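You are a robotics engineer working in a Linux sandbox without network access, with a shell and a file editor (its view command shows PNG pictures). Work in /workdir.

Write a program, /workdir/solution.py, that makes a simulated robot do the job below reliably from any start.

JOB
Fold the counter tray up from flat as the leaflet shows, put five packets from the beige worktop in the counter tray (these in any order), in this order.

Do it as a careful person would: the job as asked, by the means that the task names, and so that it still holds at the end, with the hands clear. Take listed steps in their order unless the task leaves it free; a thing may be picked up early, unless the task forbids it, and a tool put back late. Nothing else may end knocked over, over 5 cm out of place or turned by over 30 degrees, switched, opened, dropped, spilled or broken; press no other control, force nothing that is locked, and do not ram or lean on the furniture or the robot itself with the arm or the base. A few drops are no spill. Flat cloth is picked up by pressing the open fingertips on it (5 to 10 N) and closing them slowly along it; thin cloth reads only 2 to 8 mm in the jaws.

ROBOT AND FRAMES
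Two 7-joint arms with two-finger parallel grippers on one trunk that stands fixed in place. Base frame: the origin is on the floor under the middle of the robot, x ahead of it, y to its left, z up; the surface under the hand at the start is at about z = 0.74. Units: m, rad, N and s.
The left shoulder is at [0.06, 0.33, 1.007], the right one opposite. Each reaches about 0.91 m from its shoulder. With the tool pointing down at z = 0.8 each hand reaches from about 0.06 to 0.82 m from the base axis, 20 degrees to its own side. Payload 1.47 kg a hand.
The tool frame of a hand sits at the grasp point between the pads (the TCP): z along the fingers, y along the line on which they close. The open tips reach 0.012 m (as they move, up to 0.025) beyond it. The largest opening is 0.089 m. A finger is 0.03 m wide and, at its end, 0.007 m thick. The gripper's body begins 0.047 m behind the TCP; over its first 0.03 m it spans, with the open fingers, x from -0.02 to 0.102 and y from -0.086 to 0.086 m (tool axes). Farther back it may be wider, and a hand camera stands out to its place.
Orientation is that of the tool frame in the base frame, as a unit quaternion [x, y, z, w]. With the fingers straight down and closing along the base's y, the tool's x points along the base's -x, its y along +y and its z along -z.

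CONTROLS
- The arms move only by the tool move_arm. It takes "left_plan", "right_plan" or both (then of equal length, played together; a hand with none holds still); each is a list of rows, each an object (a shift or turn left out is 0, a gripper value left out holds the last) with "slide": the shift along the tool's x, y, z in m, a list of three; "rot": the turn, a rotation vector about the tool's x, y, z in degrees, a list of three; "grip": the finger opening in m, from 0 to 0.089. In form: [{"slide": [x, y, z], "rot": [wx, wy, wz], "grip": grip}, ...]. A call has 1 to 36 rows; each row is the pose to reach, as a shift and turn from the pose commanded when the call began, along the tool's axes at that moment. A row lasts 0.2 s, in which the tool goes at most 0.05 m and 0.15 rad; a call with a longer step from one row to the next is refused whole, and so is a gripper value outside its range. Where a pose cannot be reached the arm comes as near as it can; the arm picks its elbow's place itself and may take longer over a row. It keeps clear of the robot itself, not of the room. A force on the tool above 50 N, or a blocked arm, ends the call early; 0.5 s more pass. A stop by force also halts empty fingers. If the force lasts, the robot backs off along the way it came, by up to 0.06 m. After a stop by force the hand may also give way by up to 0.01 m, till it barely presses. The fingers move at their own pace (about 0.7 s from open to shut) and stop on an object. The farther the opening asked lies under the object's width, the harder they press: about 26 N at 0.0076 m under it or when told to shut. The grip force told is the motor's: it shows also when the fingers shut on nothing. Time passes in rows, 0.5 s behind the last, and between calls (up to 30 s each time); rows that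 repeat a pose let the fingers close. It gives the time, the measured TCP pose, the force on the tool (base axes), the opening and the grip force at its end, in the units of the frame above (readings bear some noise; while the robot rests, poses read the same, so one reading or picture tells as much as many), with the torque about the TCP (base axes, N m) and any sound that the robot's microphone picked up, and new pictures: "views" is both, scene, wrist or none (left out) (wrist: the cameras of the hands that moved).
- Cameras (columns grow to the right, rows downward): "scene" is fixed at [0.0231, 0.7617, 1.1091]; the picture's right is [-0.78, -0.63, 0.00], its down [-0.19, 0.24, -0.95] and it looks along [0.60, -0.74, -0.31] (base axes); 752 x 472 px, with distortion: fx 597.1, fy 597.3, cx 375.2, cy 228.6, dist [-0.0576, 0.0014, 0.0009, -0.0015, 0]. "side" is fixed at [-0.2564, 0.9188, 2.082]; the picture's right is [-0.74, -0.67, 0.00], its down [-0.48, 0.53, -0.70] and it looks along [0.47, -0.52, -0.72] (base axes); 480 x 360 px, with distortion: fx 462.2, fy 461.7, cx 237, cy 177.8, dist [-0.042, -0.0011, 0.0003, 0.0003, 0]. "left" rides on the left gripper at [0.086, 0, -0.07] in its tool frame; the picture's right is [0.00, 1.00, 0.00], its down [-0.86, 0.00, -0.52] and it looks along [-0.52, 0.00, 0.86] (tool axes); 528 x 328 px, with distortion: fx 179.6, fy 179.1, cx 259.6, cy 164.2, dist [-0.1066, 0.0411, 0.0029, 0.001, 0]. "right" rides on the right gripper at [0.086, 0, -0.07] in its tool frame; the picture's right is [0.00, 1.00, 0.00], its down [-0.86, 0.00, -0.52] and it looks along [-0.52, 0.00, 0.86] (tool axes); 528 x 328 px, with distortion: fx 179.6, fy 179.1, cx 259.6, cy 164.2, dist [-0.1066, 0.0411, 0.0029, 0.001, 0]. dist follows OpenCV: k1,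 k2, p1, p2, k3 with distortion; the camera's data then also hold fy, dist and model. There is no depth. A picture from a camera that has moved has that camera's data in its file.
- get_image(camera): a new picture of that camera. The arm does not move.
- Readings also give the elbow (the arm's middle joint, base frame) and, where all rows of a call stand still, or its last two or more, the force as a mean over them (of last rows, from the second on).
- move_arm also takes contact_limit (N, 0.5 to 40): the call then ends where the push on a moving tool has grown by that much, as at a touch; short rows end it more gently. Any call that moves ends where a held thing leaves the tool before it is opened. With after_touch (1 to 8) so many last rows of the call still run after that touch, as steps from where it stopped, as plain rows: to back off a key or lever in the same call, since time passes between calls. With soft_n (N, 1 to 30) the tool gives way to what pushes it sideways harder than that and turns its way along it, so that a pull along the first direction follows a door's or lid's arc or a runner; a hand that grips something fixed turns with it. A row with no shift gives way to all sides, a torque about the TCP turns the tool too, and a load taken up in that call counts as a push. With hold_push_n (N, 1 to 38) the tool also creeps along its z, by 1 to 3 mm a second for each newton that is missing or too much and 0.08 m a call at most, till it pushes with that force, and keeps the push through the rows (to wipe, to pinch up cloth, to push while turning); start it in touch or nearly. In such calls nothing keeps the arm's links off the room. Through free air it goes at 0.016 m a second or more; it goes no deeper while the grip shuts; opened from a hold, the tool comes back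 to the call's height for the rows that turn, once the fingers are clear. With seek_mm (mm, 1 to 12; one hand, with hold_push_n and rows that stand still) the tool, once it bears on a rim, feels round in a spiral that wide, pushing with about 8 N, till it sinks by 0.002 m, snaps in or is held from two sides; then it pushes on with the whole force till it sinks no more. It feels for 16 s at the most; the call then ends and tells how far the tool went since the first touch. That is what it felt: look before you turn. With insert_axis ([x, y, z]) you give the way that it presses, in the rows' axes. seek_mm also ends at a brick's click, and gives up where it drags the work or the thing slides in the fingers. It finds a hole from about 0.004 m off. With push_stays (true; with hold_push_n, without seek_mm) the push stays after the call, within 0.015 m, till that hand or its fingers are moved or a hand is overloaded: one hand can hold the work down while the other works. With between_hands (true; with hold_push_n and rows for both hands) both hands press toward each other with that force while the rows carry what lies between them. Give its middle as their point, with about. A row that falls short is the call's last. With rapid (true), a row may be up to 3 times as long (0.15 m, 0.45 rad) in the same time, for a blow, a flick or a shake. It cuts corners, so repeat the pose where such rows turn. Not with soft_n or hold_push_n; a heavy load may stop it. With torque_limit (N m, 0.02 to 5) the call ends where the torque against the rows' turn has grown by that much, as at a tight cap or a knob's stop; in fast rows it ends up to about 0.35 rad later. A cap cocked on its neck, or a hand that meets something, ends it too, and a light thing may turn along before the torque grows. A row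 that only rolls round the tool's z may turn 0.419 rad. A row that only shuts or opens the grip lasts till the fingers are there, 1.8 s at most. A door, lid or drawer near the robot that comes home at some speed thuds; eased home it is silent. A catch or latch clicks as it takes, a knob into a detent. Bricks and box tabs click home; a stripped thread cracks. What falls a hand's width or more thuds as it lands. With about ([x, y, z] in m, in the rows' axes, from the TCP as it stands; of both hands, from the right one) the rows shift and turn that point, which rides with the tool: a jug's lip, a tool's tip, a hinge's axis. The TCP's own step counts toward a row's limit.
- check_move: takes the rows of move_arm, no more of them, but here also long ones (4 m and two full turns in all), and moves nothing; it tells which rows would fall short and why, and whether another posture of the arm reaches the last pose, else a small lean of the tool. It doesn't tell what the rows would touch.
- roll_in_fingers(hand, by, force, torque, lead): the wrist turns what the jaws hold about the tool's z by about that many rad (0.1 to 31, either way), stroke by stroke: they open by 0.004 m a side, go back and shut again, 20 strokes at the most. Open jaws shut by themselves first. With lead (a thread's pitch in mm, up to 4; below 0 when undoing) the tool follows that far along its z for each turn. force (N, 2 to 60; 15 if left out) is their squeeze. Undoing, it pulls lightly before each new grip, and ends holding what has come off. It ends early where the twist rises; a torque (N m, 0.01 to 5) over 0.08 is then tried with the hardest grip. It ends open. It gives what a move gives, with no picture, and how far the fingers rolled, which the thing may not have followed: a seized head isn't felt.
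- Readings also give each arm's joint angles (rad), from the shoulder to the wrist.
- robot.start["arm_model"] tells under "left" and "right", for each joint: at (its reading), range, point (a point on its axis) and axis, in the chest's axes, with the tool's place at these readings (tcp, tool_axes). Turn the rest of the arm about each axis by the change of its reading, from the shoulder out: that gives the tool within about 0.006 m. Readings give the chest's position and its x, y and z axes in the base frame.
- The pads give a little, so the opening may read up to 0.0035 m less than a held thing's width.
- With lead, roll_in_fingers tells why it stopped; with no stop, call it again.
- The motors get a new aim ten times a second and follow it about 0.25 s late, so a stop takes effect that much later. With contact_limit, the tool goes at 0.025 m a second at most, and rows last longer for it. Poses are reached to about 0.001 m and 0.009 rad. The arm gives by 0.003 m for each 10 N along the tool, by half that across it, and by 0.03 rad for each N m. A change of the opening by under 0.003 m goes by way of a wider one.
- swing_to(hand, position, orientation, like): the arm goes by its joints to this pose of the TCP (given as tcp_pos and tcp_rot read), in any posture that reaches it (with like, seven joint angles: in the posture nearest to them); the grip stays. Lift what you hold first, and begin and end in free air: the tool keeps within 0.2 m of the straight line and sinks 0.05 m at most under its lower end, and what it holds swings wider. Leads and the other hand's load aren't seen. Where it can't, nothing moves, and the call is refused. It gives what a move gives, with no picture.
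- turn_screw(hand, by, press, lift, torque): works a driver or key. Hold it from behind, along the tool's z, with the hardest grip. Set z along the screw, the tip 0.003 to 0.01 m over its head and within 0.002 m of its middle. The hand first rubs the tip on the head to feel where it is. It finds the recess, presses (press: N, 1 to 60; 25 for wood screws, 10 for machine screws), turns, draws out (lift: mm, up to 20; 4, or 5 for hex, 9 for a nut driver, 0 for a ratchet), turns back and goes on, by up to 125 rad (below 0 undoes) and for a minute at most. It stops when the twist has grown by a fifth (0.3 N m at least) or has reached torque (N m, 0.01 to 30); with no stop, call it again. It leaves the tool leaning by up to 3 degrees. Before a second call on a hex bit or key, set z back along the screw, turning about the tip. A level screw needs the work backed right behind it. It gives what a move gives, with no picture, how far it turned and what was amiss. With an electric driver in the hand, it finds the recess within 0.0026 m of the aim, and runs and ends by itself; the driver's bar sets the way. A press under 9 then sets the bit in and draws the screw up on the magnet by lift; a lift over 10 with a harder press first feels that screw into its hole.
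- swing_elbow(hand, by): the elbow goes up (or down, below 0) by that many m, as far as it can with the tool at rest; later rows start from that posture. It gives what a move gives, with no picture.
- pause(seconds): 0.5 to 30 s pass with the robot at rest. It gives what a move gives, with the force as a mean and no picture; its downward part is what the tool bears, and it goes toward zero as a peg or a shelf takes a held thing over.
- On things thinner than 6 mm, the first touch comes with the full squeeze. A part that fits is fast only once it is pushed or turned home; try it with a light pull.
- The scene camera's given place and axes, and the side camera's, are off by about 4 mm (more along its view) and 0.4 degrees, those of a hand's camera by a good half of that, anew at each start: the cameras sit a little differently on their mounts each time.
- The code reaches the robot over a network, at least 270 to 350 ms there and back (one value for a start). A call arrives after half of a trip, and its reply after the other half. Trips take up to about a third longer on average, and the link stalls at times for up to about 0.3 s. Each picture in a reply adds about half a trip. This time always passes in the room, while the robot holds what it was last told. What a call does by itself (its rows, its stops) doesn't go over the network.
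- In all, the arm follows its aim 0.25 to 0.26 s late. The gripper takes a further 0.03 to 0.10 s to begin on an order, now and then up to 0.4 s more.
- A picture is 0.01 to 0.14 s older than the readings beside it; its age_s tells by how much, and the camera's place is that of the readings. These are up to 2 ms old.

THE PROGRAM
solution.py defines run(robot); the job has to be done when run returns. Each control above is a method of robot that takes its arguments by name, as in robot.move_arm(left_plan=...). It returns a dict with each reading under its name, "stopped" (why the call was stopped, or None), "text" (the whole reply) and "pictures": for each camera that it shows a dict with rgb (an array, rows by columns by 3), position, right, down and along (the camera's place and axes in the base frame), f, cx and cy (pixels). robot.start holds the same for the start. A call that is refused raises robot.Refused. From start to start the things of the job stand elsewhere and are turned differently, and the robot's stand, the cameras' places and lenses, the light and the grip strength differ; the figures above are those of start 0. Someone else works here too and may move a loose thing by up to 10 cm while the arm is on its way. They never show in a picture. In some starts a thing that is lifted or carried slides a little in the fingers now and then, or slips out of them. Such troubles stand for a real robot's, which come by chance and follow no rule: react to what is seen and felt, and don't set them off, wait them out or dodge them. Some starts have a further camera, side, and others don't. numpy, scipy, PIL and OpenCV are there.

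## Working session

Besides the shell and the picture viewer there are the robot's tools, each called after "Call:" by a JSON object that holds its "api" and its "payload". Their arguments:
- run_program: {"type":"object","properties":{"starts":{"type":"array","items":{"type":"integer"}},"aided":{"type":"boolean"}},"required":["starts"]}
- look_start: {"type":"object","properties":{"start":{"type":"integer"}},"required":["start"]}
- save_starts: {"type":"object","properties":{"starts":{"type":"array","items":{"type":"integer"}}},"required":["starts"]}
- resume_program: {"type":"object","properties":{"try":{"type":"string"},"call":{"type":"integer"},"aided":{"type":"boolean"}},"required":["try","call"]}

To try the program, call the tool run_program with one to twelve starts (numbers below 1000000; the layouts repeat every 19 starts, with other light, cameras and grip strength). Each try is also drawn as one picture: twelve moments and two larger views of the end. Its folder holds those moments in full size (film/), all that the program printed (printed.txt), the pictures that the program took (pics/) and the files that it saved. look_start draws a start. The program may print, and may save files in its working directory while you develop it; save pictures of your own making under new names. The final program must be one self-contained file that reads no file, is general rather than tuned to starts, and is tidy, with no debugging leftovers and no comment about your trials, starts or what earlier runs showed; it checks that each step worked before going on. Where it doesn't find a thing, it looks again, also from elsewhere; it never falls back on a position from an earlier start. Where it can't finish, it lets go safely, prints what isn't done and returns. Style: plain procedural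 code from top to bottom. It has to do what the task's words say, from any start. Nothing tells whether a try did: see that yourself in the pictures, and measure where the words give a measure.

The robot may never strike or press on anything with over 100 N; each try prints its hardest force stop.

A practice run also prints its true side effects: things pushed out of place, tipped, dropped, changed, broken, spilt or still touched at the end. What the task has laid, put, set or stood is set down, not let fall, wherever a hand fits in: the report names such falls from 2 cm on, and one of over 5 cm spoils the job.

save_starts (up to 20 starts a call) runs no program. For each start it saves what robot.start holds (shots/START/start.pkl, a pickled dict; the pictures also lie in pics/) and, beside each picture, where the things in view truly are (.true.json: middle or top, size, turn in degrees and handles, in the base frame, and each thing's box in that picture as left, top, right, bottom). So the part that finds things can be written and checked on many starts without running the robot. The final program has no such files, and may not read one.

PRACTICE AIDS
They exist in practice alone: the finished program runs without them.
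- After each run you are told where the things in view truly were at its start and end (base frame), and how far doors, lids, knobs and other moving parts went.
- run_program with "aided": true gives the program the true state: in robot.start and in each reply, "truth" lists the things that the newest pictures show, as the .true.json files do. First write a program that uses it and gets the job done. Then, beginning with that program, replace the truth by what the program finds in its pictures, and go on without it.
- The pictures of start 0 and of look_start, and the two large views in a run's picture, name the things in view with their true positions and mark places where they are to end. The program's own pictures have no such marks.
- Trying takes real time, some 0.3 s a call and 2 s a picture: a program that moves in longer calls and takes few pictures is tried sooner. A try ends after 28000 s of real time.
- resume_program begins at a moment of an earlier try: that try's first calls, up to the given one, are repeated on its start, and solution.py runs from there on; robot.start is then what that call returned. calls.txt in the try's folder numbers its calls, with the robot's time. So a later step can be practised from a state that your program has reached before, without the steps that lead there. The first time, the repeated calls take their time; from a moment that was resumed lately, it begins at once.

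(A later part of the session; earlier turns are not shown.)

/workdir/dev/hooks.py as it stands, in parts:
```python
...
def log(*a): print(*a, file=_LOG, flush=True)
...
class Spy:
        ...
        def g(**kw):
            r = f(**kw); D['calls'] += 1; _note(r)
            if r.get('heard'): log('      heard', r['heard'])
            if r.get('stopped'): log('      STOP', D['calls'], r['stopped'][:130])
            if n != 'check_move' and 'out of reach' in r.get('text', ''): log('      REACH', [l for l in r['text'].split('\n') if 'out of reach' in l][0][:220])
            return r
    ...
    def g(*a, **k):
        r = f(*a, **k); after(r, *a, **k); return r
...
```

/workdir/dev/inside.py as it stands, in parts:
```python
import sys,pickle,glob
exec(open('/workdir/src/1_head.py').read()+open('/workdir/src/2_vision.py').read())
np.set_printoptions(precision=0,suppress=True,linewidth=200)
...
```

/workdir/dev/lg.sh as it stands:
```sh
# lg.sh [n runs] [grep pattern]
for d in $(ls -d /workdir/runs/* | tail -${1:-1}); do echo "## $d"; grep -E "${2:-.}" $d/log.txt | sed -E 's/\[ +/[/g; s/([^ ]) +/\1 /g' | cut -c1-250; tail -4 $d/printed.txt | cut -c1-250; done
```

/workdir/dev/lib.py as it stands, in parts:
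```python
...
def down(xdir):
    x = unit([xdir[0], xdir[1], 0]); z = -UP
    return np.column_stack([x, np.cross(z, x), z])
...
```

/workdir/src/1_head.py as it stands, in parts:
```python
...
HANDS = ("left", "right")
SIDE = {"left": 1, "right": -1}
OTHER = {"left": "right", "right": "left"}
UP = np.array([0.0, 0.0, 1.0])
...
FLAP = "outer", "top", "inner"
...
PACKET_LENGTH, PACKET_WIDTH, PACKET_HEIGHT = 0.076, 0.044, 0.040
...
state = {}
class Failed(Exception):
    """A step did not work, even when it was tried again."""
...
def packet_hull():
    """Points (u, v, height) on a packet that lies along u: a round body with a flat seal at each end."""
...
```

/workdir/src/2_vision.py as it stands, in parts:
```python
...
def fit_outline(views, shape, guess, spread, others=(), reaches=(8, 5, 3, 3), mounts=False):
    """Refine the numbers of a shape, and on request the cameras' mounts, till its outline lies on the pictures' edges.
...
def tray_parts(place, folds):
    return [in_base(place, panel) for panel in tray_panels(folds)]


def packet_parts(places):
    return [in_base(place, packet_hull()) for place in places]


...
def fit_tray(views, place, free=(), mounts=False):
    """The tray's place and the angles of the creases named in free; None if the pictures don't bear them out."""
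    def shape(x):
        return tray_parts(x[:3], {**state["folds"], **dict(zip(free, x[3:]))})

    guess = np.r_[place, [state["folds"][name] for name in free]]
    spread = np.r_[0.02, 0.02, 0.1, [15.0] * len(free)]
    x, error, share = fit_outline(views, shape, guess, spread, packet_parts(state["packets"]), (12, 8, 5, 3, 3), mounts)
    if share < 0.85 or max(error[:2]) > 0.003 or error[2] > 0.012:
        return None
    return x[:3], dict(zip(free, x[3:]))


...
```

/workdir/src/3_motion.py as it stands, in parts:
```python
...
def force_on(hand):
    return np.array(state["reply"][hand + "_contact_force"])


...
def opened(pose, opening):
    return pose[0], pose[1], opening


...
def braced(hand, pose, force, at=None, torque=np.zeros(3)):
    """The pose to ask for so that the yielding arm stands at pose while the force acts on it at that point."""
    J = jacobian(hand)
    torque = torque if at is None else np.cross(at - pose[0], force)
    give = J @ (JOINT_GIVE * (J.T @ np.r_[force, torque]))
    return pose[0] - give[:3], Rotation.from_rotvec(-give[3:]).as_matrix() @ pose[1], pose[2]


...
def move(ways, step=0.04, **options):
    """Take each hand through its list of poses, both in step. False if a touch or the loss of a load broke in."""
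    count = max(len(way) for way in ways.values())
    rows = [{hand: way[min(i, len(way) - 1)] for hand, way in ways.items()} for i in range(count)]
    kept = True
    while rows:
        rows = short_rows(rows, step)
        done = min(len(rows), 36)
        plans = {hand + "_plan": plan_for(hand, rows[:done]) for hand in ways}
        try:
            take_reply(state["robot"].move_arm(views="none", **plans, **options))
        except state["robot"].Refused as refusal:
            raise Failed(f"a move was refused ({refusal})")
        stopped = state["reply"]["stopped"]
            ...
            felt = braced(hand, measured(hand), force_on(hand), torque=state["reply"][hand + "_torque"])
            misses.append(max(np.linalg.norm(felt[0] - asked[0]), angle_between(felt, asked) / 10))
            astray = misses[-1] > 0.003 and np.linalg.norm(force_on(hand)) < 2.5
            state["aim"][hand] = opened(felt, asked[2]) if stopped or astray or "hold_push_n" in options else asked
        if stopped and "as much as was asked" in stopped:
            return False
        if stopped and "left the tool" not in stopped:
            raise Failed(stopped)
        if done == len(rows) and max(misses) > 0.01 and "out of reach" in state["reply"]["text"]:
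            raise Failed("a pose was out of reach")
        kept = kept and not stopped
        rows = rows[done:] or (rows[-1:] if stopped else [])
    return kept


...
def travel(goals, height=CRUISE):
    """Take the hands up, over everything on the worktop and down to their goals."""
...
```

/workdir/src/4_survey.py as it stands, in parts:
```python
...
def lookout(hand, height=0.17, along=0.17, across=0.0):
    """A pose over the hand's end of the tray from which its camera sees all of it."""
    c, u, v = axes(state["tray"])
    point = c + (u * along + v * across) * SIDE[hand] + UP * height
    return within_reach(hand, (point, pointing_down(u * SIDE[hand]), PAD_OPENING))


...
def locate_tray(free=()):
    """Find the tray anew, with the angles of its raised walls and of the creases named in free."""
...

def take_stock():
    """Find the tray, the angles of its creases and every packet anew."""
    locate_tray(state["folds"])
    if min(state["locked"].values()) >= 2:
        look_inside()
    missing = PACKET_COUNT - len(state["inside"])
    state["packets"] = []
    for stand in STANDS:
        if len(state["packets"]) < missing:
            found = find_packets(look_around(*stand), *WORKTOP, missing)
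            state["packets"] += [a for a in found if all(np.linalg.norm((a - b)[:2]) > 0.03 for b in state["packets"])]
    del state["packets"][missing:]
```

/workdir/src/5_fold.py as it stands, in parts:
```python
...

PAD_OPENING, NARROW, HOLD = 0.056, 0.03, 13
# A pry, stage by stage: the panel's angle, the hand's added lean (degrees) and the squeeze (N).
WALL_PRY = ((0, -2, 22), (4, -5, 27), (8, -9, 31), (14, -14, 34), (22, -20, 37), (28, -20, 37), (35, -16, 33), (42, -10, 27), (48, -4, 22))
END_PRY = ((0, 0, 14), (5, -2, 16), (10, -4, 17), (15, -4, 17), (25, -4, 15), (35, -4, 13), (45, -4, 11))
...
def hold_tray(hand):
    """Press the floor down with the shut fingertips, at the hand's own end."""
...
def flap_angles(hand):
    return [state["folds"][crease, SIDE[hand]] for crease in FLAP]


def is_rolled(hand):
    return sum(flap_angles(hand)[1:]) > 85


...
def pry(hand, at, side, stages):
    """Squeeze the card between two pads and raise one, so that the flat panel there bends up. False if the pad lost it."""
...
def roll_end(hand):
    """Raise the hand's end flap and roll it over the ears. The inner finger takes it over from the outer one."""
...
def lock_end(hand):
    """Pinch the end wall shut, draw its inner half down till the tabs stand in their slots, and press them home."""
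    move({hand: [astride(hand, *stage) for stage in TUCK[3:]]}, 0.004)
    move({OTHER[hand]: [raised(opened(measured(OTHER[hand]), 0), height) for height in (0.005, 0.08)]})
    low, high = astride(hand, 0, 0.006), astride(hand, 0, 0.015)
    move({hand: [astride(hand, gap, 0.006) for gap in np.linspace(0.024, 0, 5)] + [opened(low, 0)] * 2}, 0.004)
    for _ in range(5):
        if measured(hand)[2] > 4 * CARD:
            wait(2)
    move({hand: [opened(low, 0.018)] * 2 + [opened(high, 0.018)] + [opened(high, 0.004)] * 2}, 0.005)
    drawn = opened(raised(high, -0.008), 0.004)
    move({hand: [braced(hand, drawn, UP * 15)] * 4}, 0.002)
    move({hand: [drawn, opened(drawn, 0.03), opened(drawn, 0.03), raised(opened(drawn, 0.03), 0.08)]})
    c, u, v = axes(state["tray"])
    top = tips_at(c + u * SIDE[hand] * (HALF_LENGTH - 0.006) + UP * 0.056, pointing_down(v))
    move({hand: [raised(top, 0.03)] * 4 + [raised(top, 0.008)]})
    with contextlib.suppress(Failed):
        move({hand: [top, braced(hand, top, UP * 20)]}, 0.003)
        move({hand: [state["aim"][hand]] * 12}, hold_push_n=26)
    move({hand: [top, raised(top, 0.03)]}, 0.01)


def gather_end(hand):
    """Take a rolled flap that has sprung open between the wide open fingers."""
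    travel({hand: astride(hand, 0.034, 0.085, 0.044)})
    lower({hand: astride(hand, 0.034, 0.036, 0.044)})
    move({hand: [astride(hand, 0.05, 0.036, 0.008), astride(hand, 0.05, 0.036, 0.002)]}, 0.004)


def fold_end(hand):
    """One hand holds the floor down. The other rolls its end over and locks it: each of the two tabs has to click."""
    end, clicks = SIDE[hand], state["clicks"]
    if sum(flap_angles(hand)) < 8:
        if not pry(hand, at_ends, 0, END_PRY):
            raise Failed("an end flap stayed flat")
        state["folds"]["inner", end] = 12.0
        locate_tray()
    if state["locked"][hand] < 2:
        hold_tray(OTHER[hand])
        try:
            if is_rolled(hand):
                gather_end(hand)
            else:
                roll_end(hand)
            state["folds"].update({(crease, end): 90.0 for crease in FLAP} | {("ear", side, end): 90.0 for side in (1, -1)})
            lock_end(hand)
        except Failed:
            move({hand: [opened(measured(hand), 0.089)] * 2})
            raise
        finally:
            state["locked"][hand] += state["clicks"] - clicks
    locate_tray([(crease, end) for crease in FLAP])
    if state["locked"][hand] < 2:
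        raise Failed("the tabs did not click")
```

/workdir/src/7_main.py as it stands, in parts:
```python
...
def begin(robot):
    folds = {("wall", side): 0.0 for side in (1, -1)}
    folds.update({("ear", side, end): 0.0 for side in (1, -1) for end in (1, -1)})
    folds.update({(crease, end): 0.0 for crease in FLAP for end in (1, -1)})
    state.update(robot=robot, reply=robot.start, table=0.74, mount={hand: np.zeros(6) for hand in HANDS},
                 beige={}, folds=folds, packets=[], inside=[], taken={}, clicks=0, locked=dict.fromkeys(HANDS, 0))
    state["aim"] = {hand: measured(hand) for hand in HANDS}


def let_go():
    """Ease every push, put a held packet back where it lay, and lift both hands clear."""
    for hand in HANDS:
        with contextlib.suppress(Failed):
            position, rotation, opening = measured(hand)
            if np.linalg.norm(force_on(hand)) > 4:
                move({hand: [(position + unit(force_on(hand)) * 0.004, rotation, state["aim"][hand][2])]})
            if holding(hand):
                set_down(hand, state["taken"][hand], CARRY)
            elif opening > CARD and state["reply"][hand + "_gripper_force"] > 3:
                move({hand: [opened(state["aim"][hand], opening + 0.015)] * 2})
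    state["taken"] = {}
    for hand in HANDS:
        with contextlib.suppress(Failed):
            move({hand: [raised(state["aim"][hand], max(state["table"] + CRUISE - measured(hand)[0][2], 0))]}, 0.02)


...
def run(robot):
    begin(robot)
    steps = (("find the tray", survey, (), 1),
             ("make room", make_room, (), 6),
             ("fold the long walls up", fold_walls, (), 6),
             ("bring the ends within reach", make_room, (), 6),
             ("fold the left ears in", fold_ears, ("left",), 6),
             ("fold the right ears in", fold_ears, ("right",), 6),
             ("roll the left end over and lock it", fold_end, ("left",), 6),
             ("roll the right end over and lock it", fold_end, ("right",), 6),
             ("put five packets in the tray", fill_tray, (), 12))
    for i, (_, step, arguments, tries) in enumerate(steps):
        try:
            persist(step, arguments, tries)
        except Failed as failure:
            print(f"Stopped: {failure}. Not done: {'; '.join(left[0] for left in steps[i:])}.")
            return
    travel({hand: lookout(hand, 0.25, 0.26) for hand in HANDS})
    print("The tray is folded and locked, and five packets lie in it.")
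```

View /workdir/tmp/b.png

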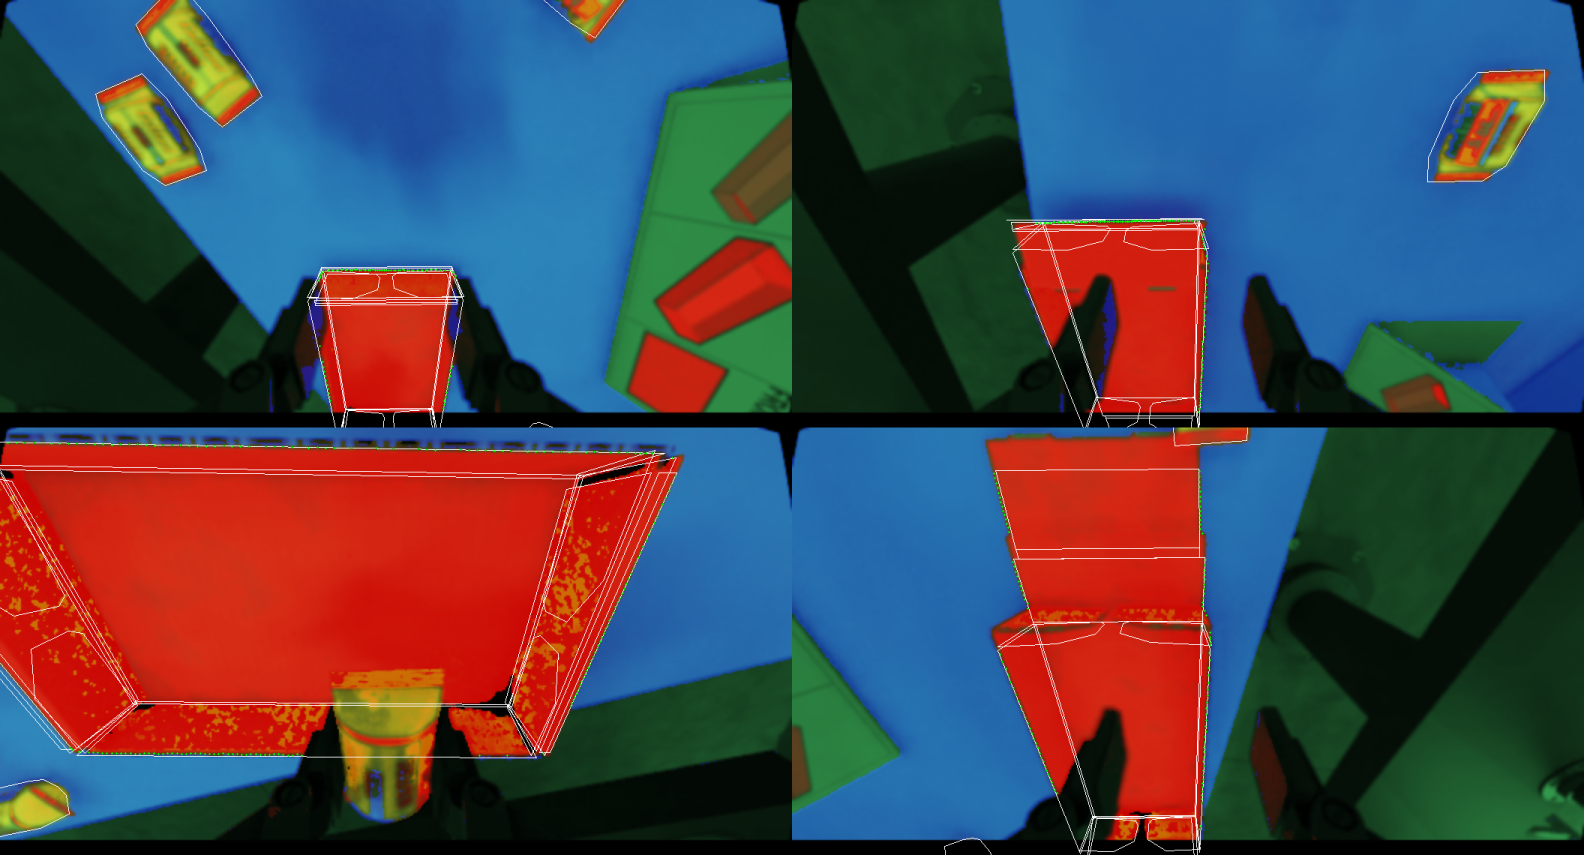

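```bash
cd /workdir; python3 - <<'E'
import pickle,glob
for f in sorted(glob.glob('runs/08[89]*/fit_*.pkl')):
    v,p,free,st,t=pickle.load(open(f,'rb')); print(f[5:],{''.join(map(str,k)):round(float(x)) for k,x in st['folds'].items() if k[0]!='ear'})
E
python3 - <<'E'
import glob,re
for f in sorted(glob.glob('/workdir/runs/08[89]*/log.txt')):
    out=[];heard=''
    for l in open(f):
        l=re.sub(r'\[ +','[',l)
        if 'heard' in l: heard='*'*l.count('click')
        m=re.search(r'lock_end:(5|11|17|18) (\w) e\[(.*?)\] f\[(.*?)\] g([\d.]+)/(\d+)',l)
        if m:
            e=m[3].split();F=m[4].split()
            out.append({'5':f"| {m[2]} g{m[5]}/{m[6]}",'11':f"draw {F[2]}N/{m[6]}",'17':f"top {e[2]} {F[2]}N",'18':f"push {e[2]}"}[m[1]]+heard); heard=''
    print(f[14:25],' '.join(out))
E
```

```text
088_start1/fit_347.pkl {'wall1': 88, 'wall-1': 86, 'outer1': 88, 'outer-1': 87, 'top1': 90, 'top-1': 90, 'inner1': 90, 'inner-1': 90}
089_start12/fit_319.pkl {'wall1': 87, 'wall-1': 85, 'outer1': 90, 'outer-1': 87, 'top1': 90, 'top-1': 90, 'inner1': 90, 'inner-1': 90}
089_start12/fit_354.pkl {'wall1': 87, 'wall-1': 85, 'outer1': 91, 'outer-1': 87, 'top1': 90, 'top-1': 90, 'inner1': 90, 'inner-1': 90}
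089_start12/fit_389.pkl {'wall1': 88, 'wall-1': 84, 'outer1': 92, 'outer-1': 86, 'top1': 90, 'top-1': 90, 'inner1': 90, 'inner-1': 90}
089_start13/fit_283.pkl {'wall1': 82, 'wall-1': 90, 'outer1': 70, 'outer-1': 0, 'top1': 90, 'top-1': 0, 'inner1': 90, 'inner-1': 0}
089_start13/fit_286.pkl {'wall1': 85, 'wall-1': 90, 'outer1': 90, 'outer-1': 0, 'top1': 90, 'top-1': 0, 'inner1': 90, 'inner-1': 0}
089_start13/fit_427.pkl {'wall1': 86, 'wall-1': 84, 'outer1': 84, 'outer-1': 91, 'top1': 90, 'top-1': 90, 'inner1': 90, 'inner-1': 90}
089_start15/fit_307.pkl {'wall1': 85, 'wall-1': 85, 'outer1': 88, 'outer-1': 88, 'top1': 90, 'top-1': 90, 'inner1': 90, 'inner-1': 90}
089_start16/fit_291.pkl {'wall1': 86, 'wall-1': 86, 'outer1': 89, 'outer-1': 88, 'top1': 90, 'top-1': 90, 'inner1': 90, 'inner-1': 90}
088_start1/ | l g9.4/20 draw 20N/12** top 13.7 16N push 12.5 | r g9.2/20 draw 26N/17** top 11.4 13N push 10.
088_start10 | l g9.2/20 draw 22N/19** top 4.8 10N push 3. | r g9.4/18 draw 23N/19** top 11.1 15N push 10.1
088_start5/ | l g9.1/22 draw 23N/19** top 12.3 16N push 11. | r g9.3/20 draw 20N/16** top 9.4 14N push 8.1
088_start7/ | l g9.2/27 draw 22N/16** top 7.9 9N push 6.2 | r g8.8/19 draw 25N/20** top 8.7 12N push 7.2
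088_start8/ | l g9.2/18 draw 16N/11** top 8.2 15N push 7.2 | r g9.2/17 draw 15N/12** top 7.9 10N push 6.2
088_start9/ | l g9.1/19 draw 23N/19** top 5.9 8N push 4.2 | r g9.1/22 draw 4N/15 top 10. 14N** push 8.5
089_start11 | l g9.2/15 draw 25N/20** top 12.1 15N push 10.7 | r g9.3/21 draw 22N/18** top 8.7 16N push 7.5
089_start12 | l g9.2/20 draw 21N/19 top 8.8 11N** push 7. | r g9.4/19 draw 25N/19** top 8.9 13N push 7.
089_start13 | l g9.3/28 draw 2N/14 top 6.8 8N push 3.6 | l g9.3/21 draw 23N/20 top 9.4 17N** push 8.2 | r g9.1/23 draw 24N/19** top 5.7 6N push 4.1
089_start14 | l g8.9/15 draw 25N/19** top 7.2 12N push 5.8 | r g9.3/18 draw 25N/19** top 10.5 16N push 9.4
089_start15 | l g9.2/22 draw 23N/19** top 13. 18N push 12. | r g9.1/22 draw 21N/19** top 6.7 10N push 4.8
089_start16 | l g9.2/20 draw 22N/19** top 11. 15N push 9.6 | r g9.4/22 draw 18N/15** top 4.4 10N push 2.8
089_start17 | l g9.0/20 draw 27N/20** top 9.4 15N push 8. | r g9.2/28 draw 25N/20** top 5.8 10N push 4.6
089_start18 | l g9.1/10 draw 7N/12 top 10.1 14N** push 8.5 | r g9.2/18 draw 16N/12** top 13.7 16N push 12.4
```

```bash
cd /workdir; grep -E 'working|located|FAILED|REACH|==' runs/089_start11/log.txt | head -14 | sed -E 's/\[ +/[/g; s/([^ ]) +/\1 /g; s/ err.*\|\|//' | cut -c1-150; for d in runs/08[789]*; do echo $d $(grep -E 'located|working' $d/log.txt | sed -E 's/\[ +/[/g; s/([^ ]) +/\1 /g' | awk '/working/{w=$NF} /located/{ if (!done) {p=$3" "$4" "$5}; for(i=1;i<=NF;i++) if($i=="W"){a=$(i+1); b=$(i+2)}; if (a>3 && !done) {done=1; print w, prev}; prev=p; if(done && (a!=pa || b!=pb) && n<7 && !(a>80&&b>80&&pa>80&&pb>80)) {printf "%s/%s ", a, b; n++}; pa=a; pb=b}'); done
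```

```text
== g W ? ? | L E 0 0 F 0 0 0 | R E 0 0 F 0 0 0 call 12 t=17
  working place [525 -30 -7] right
  located 25 [553 -14 -2] W ? ? | L E 0 0 F 0 0 0 | R E 0 0 F 0 0 0
  located 41 [523 -30 -7] W ? ? | L E 0 0 F 0 -0 -0 | R E 0 0 F 0 0 0
  working place [523 -30 -7] right
  located 44 [524 -30 -7] W ? ? | L E 0 0 F 0 -0 -0 | R E 0 0 F 0 0 0
== make_room W ? ? | L E 0 0 F 0 -0 -0 | R E 0 0 F 0 0 0 call 44 t=72
      REACH left hand out of reach, approached as far as the arm can: row 7 (row 7: the arm would meet the other arm; short by 0.012 m and 0.0 rad)
FAILED 45 a pose was out of reach [('fold_walls', 855), ('pry', 811), ('flank', 797), ('travel', 563)] W 0 0 | L E 0 0 F 0 -0 -0 | R E 0 0 F 0 0 0
  located 52 [524 -30 -7] W 0 0 | L E 0 0 F 0 -0 -0 | R E 0 0 F 0 0 0
  working place [524 -30 -7] right
  located 67 [524 -30 -7] W 0 0 | L E 0 0 F 0 -0 -0 | R E 0 0 F 0 0 0
  located 82 [538 -28 -7] W 0 0 | L E 0 0 F 0 -0 -0 | R E 0 0 F 0 0 0
  located 98 [538 -27 -9] W 17 0 | L E 0 0 F 0 -0 -0 | R E 0 0 F 0 0 0
runs/087_start1
runs/087_start4 right ?/0 16/0 38/1 88/1 88/20 88/41 88/87
runs/087_start5 right ?/0 19/0 44/1 88/1 88/21 88/40 88/88
runs/087_start6 left ?/0 17/-0 31/1 88/0 88/20 88/40 88/86
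runs/088_start1 right [575 -101 -21] 18/-0 33/0 88/0 88/21 88/39 88/86
runs/088_start10 left ?/0 17/-0 42/1 88/1 88/24 88/41 88/88
runs/088_start5 right ?/0 18/-0 42/0 88/0 88/20 88/40 88/87
runs/088_start7 right ?/0 16/0 42/1 88/1 88/20 88/38 88/87
runs/088_start8 left ?/? 20/-0 39/1 88/1 87/19 87/40 87/86
runs/088_start9 right ?/0 4/0 12/0 28/1 41/0 88/1 88/32
runs/089_start11 right ?/? 0/0 17/0 35/1 88/0 88/20 88/41
runs/089_start12 right ?/0 16/0 27/1 41/1 88/0 88/18 88/34
runs/089_start13 left ?/0 0/0 18/0 31/0 88/1 88/29 88/39
runs/089_start14 left ?/? 16/0 37/1 88/1 88/18 88/36 87/88
runs/089_start15 right ?/0 18/0 40/1 91/1 91/19 91/39 91/86
runs/089_start16 right [529 0 -17] 18/-0 42/1 89/1 88/20 89/40 88/88
runs/089_start17 left ?/0 14/0 30/1 88/0 88/18 88/38 88/86
runs/089_start18 left [575 118 18] 20/-0 39/1 88/1 88/20 88/40 88/87
```

```bash
cd /workdir; rm -rf src_bak5; cp -r src src_bak5; python3 - <<'E'
def rep(a,b,n=1):
    global s
    assert s.count(a)==n,(s.count(a),a)
    s=s.replace(a,b)
s=open('src/5_fold.py').read()
rep('''    move({hand: [braced(hand, drawn, UP * 15)] * 4}, 0.002)
''','''    move({hand: [braced(hand, drawn, UP * 15)] * 4}, 0.002)
    for _ in range(3):
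        if force_on(hand)[2] < 15:
            move({hand: [braced(hand, state["aim"][hand], UP * 10)] * 2}, 0.002)
''')
a=s.index('def fold_end(hand):')
s=s[:a]+'''def fold_end(hand):
    """One hand holds the floor down. The other rolls its end over and locks it: each of the two tabs has to click."""
    end, clicks = SIDE[hand], state["clicks"]
    if sum(flap_angles(hand)) < 8:
        if not pry(hand, at_ends, 0, END_PRY):
            raise Failed("an end flap stayed flat")
        state["folds"]["inner", end] = 12.0
        locate_tray()
    if not is_locked(end):
        hold_tray(OTHER[hand])
        try:
            if is_rolled(hand):
                gather_end(hand)
            else:
                roll_end(hand)
            lock_end(hand)
        except Failed:
            move({hand: [opened(measured(hand), 0.089)] * 2})
            raise
        finally:
            state["tabs"][end] += state["clicks"] - clicks
            state["folds"].update({(crease, end): 90.0 if is_locked(end) else SPRUNG for crease in FLAP})
    if not is_locked(end):
        raise Failed("the tabs did not click")
    state["folds"].update({("ear", side, end): 90.0 for side in (1, -1)})
    locate_tray()
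'''
rep('''PAD_OPENING, NARROW, HOLD = 0.056, 0.03, 13
''','''PAD_OPENING, NARROW, HOLD, SPRUNG = 0.056, 0.03, 13, 55.0
''')
open('src/5_fold.py','w').write(s)

s=open('src/4_survey.py').read()
rep('''    locate_tray(state["folds"])
    if min(state["locked"].values()) >= 2:
''','''    locate_tray([name for name in state["folds"] if name[0] == "wall" or not is_locked(name[-1])])
    if is_locked(1) and is_locked(-1):
''')
rep('''def take_stock():
''','''def is_locked(end):
    return state["tabs"][end] >= 2


def take_stock():
''')
open('src/4_survey.py','w').write(s)

s=open('src/7_main.py').read()
rep('''locked=dict.fromkeys(HANDS, 0)''','''tabs={1: 0, -1: 0}''')
rep('''    travel({hand: lookout(hand, 0.25, 0.26) for hand in HANDS})
''','''    with contextlib.suppress(Failed):
        travel({hand: lookout(hand, 0.25, 0.26) for hand in HANDS})
''')
open('src/7_main.py','w').write(s)

s=open('src/2_vision.py').read()
rep('''    x, error, share = fit_outline(views, shape, guess, spread, packet_parts(state["packets"]), (12, 8, 5, 3, 3), mounts)
''','''    held = [position + 1.2 * (packet_hull() - UP * PACKET_HEIGHT / 4) @ rotation.T for position, rotation, _ in map(measured, state["taken"])]
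    x, error, share = fit_outline(views, shape, guess, spread, packet_parts(state["packets"]) + held, (12, 8, 5, 3, 3), mounts)
''')
open('src/2_vision.py','w').write(s)

s=open('src/3_motion.py').read()
rep('''    kept = True
    while rows:''','''    kept, short = True, False
    while rows:''')
rep('''        if done == len(rows) and max(misses) > 0.01 and "out of reach" in state["reply"]["text"]:
            raise Failed("a pose was out of reach")
        kept = kept and not stopped
        rows = rows[done:] or (rows[-1:] if stopped else [])
''','''        again, short = short, done == len(rows) and max(misses) > 0.01 and "out of reach" in state["reply"]["text"]
        if short and again:
            raise Failed("a pose was out of reach")
        kept = kept and not stopped
        rows = rows[done:] or (rows[-1:] if stopped or short else [])
''')
open('src/3_motion.py','w').write(s)
E
python3 - <<'E'
import pickle,glob
exec(open('/workdir/src/1_head.py').read()+open('/workdir/src/2_vision.py').read())
np.set_printoptions(precision=1,suppress=True)
for f in sorted(glob.glob('/workdir/runs/08[89]*/fit_*.pkl')):
    views,place,free,st,truth=pickle.load(open(f,'rb')); state.update(st)
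    if free or not st['taken']: continue
    views=[{k:(x.astype(np.float32) if getattr(x,'dtype',0)==np.float16 else x) for k,x in w.items()} for w in views]
    def measured(hand):
        v=[w for w in views if w['name']==hand][0]; A=np.array([[0,1,0],[-.86,0,-.52],[-.52,0,.86]]); R=v['axes'].T@A
        return v['position']-R@np.array([.086,0,-.07]),R,0
    state['folds'].update({(c,e):90. for c in FLAP for e in (1,-1)})
    out=[]
    for held in ([],[p+1.2*(packet_hull()-UP*.01)@R.T for p,R,_ in map(measured,state['taken'])]):
        x,e,share=fit_outline(views,lambda x:tray_parts(x,state['folds']),place,np.r_[.02,.02,.1],packet_parts(state['packets'])+held,(12,8,5,3,3))
        out.append((round(float(share),2),(x[:2]-truth['counter tray']['centre'][:2])*1000))
    print(f[14:],out)
E
```

```text
088_start1/fit_347.pkl [(0.95, array([-2. , -2.6])), (0.95, array([-2. , -2.6]))]
089_start12/fit_319.pkl [(0.9, array([0.7, 1.4])), (0.93, array([0.7, 1.4]))]
089_start12/fit_354.pkl [(0.9, array([0.7, 1.6])), (0.92, array([0.7, 1.6]))]
089_start12/fit_389.pkl [(0.9, array([1. , 1.4])), (0.93, array([1. , 1.4]))]
089_start13/fit_427.pkl [(0.96, array([ 0.8, -0.7])), (0.99, array([ 0.8, -0.7]))]
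089_start15/fit_307.pkl [(0.94, array([-1. , -0.1])), (0.95, array([-1.1, -0.1]))]
089_start16/fit_291.pkl [(0.96, array([-1.7, -1.3])), (0.97, array([-1.7, -1.3]))]
```

```bash
cd /workdir && ls && wc -l src/*.py && cat dev/mk.sh dev/full.py dev/hooks.py dev/short.sh
```

```text
dev
pics
runs
shots
solution.py
src
src_bak1
src_bak2
src_bak3
src_bak4
src_bak5
start0
tmp
  128 src/1_head.py
  259 src/2_vision.py
  201 src/3_motion.py
  125 src/4_survey.py
  268 src/5_fold.py
  254 src/6_packets.py
   65 src/7_main.py
 1300 total
# mk.sh test.py [checkpoint.pkl]
cd /workdir; cat src/*.py dev/hooks.py $1 > solution.py
if [ -n "$2" ]; then python3 -c "
import base64,sys; print('SAVED = %r' % base64.b64encode(open('$2','rb').read()))" >> solution.py; fi
python3 -c "import ast; ast.parse(open('solution.py').read())"
D['dump'] = False

# ======================================================== dev hooks
import sys, pickle, base64, time as _time
np.set_printoptions(precision=1, suppress=True, linewidth=250)
_LOG = open('log.txt', 'w')
D = dict(calls=0, truth={}, packets=[], verbose=True, scene=False, seen=set())
def log(*a): print(*a, file=_LOG, flush=True)
def _wrap(a): return (a + np.pi / 2) % np.pi - np.pi / 2
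def _note(r):
    tr = r.get('truth')
    if not tr: return
    if isinstance(tr, dict): tr = tr.get('things', tr)
    D['prev_packets'] = D.get('now_packets', []); D['now_packets'] = [t for t in tr if t['name'] == 'packet']; D['last_packets'] = D['now_packets'] + D['prev_packets']
    for t in tr:
        if t['name'] == 'packet': D['packets'] = [p for p in D['packets'] if np.hypot(p['centre'][0] - t['centre'][0], p['centre'][1] - t['centre'][1]) > 0.03] + [t]
        else: D['truth'][t['name']] = t
def _pl(t): return np.array([t['centre'][0], t['centre'][1], _wrap(np.radians(t['yaw'] - 90))])
def _err(a, b): return np.r_[(a[:2] - b[:2]) * 1000, np.degrees(_wrap(a[2] - b[2]))]
def true_folds():
    T = D['truth']
    if 'counter tray' not in T: return {}
    c, u, v = axes(_pl(T['counter tray'])); f = {}
    for n, t in T.items():
        if 'now' not in t: continue
        d = np.array(t['pivot']) - c; e, s = int(np.sign(d @ u)), int(np.sign(d @ v))
        k = ('ear', s, e) if 'ear' in n else ('outer', e) if 'outer' in n else ('inner', e) if 'inner' in n else ('top', e) if 'top' in n else ('wall', s)
        f[k] = t['now']
    return f
def angles():
    f = true_folds()
    if not f: return ''
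    g = lambda *k: '%.0f' % f[k] if k in f else '?'
    return 'W %s %s | ' % (g('wall', 1), g('wall', -1)) + ' | '.join('%s E %s %s F %s %s %s' % (n, g('ear', 1, e), g('ear', -1, e), g('outer', e), g('top', e), g('inner', e)) for n, e in (('L', 1), ('R', -1))) + (' tilt %s' % D['truth']['counter tray']['tilt'] if D['truth']['counter tray']['tilt'] else '')
def tray_err():
    return str(_err(state['tray'], _pl(D['truth']['counter tray']))) if 'counter tray' in D['truth'] and 'tray' in state else ''
class Spy:
    def __init__(s, robot): s._r = robot; s.start = robot.start; s.Refused = robot.Refused; _note(robot.start)
    def __getattr__(s, n):
        f = getattr(s._r, n)
        def g(**kw):
            r = f(**kw); D['calls'] += 1; _note(r)
            if r.get('heard'): log('      heard', r['heard'])
            if r.get('stopped'): log('      STOP', D['calls'], r['stopped'][:130])
            if n != 'check_move' and 'out of reach' in r.get('text', ''): log('      REACH', [l for l in r['text'].split('\n') if 'out of reach' in l][0][:220])
            return r
        return g
_move = move
def move(ways, step=0.04, **options):
    fr = sys._getframe(1); who = '%s:%d' % (fr.f_code.co_name, fr.f_lineno - fr.f_code.co_firstlineno)
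    try: return _move(ways, step, **options)
    finally:
        if D['verbose'] and fr.f_code.co_name not in ('travel', 'feel_down'):
            if D['scene']: state['robot'].get_image(camera='scene')
            c, u, v = axes(state['tray']) if 'tray' in state else (0, np.eye(3)[1], np.eye(3)[0]); B = np.array([u, v, UP])
            log('   %d %s' % (D['calls'], who), ' | '.join('%s e%s f%s g%.1f/%.0f' % (h[0], B @ (measured(h)[0] - ways[h][-1][0]) * 1000 if h in ways else '', np.round(B @ force_on(h)).astype(int), measured(h)[2] * 1000, state['reply'][h + '_gripper_force']) for h in HANDS if h in ways or np.linalg.norm(force_on(h)) > 3).replace('  ', ' ').replace('[ ', '['), angles() if D['scene'] else '')
def _logged(name, after):
    f = globals()[name]
    def g(*a, **k):
        r = f(*a, **k); after(r, *a, **k); return r
    globals()[name] = g
_logged('locate_tray', lambda r, free=(): log('  located', D['calls'], np.round(state['tray'] * (1000, 1000, 57.3)).astype(int), 'err', tray_err(), D['fit'], ' '.join('%s=%.0f' % (''.join(map(str, k)), state['folds'][k]) for k in sorted({*free, ('wall', 1), ('wall', -1)})), '||', angles()))
_logged('confirm_tray', lambda r, hands: log('  confirmed err', tray_err(), D['fit']))
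_logged('feel_down', lambda r, poses: log('  felt', {h[0]: round(1000 * x, 1) for h, x in r.items()}))
def packet_errs():
    return [np.round(min((_err(q, _pl(t)) for t in D['packets']), key=lambda e: np.hypot(*e[:2]))).astype(int) for q in state['packets']] if D['packets'] else len(state['packets'])
_logged('survey', lambda r: log('survey', np.round(state['tray'] * (1000, 1000, 57.3)).astype(int), 'err', tray_err(), 'mounts', *[m * 1000 for m in state['mount'].values()], 'packets', *np.atleast_1d(packet_errs())))
def checkpoint(name):
    log('== %s call %d t=%.0f' % (name, D['calls'], state['reply']['time']))
    pickle.dump((D['calls'], {k: v for k, v in state.items() if k not in ('robot', 'reply')}), open('cp_%d.pkl' % D['calls'], 'wb'))
_begin = begin
def begin(robot):
    _begin(Spy(robot))
    if 'SAVED' in globals():
        D['calls'], saved = pickle.loads(base64.b64decode(SAVED)); state.update(saved); state['taken'] = {}; D['steps'] = 0
        state['reply'] = state['robot'].pause(seconds=0.5)
_fit_outline = fit_outline
def fit_outline(*a, **k):
    r = _fit_outline(*a, **k); D['fit'] = 'share %.2f sd %s' % (r[2], r[1][:3] * (1000, 1000, 57.3)); return r
_fit_tray = fit_tray
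def fit_tray(views, place, free=(), mounts=False):
    r = _fit_tray(views, place, free, mounts)
    if r is None or D.get('dump'):
        if r is None: log('  NOFIT', D['calls'], D['fit'], angles())
        pickle.dump(([{k: (x.astype(np.float16) if getattr(x, 'ndim', 0) == 2 and x.size > 100 else x) for k, x in w.items()} for w in views], place, free, {k: v for k, v in state.items() if k not in ('robot', 'reply')}, D['truth']), open('fit_%d.pkl' % D['calls'], 'wb'))
    return r
def dump_views(name, views):
    pickle.dump((views, {k: v for k, v in state.items() if k not in ('robot', 'reply')}, D['truth'], D.get('last_packets', [])), open('%s_%d.pkl' % (name, D['calls']), 'wb'))

_persist = persist
def persist(step, arguments, tries):
    name = step.__name__ + str(arguments or '')
    D['steps'] = D.get('steps', 0) + 1
    if D['steps'] <= state.get('done_steps', 0): return
    if D['steps'] > D.get('stop_after', 99): raise Failed('dev stop')
    _persist(step, arguments, tries); state['done_steps'] = D['steps']; checkpoint(name + ' ' + angles())
_let_go = let_go
def let_go():
    import traceback; e = sys.exc_info()[1]
    log('FAILED', D['calls'], e, [(f.name, f.lineno) for f in traceback.extract_tb(e.__traceback__)][1:5] if e else '', angles()); state['robot'].get_image(camera='scene'); log('   now', angles()); _let_go()
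_find_inside = find_inside
def find_inside(views):
    r = _find_inside(views)
    if D.get('dump_inside', True): dump_views('inside', [{k: (x.astype(np.float16) if getattr(x, 'ndim', 0) == 2 and x.size > 100 else x) for k, x in w.items()} for w in views])
    log('  inside', len(r), *[np.round(min((_err(q, _pl(t)) for t in D['last_packets']), key=lambda e: np.hypot(*e[:2]))).astype(int) for q in r] if D.get('last_packets') else []); return r
_logged('take_stock', lambda r: log('  stock', len(state['inside']), *[np.round(p * (1000, 1000, 57.3)).astype(int) for p in state['packets']]))
_logged('park', lambda r, i, places: log('  parked', np.round(state['packets'][i] * (1000, 1000, 57.3)).astype(int)))
_logged('working_place', lambda r: log('  working place', np.round(r[0] * (1000, 1000, 57.3)).astype(int), r[1]))
_logged('plan_slots', lambda r: log('  slots %.3f' % r[1], *[np.round(p * (1000, 1000, 57.3)).astype(int) for p in r[0]]))
def joint_log():
    _g = Spy.__getattr__
    def getattr_(s, n):
        f = _g(s, n)
        def g(**kw):
            r = f(**kw)
            if n in ('move_arm', 'pause'):
                log('    J', D['calls'], *['%s %s p %s F %s' % (h[0], np.round(np.degrees(r[h + '_joint angles']), 1), np.round(np.array(r[h + '_tcp_pos']) * 1000, 1), np.round(r[h + '_contact_force']).astype(int)) for h in HANDS])
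            return r
        return g
    Spy.__getattr__ = getattr_
sh /workdir/dev/lg.sh ${1:-1} "$2" | sed -E 's/np.float64//g; s/ e\[[^]]*\]//g; s/ sd \[[^]]*\]//; s/-0 /0 /g; s/ \| L E 0 0 F 0 0 -?0 \| R E 0 0 F 0 0 -?0//; s/stopped in //; s/; the commanded.*//' | cut -c1-170
```

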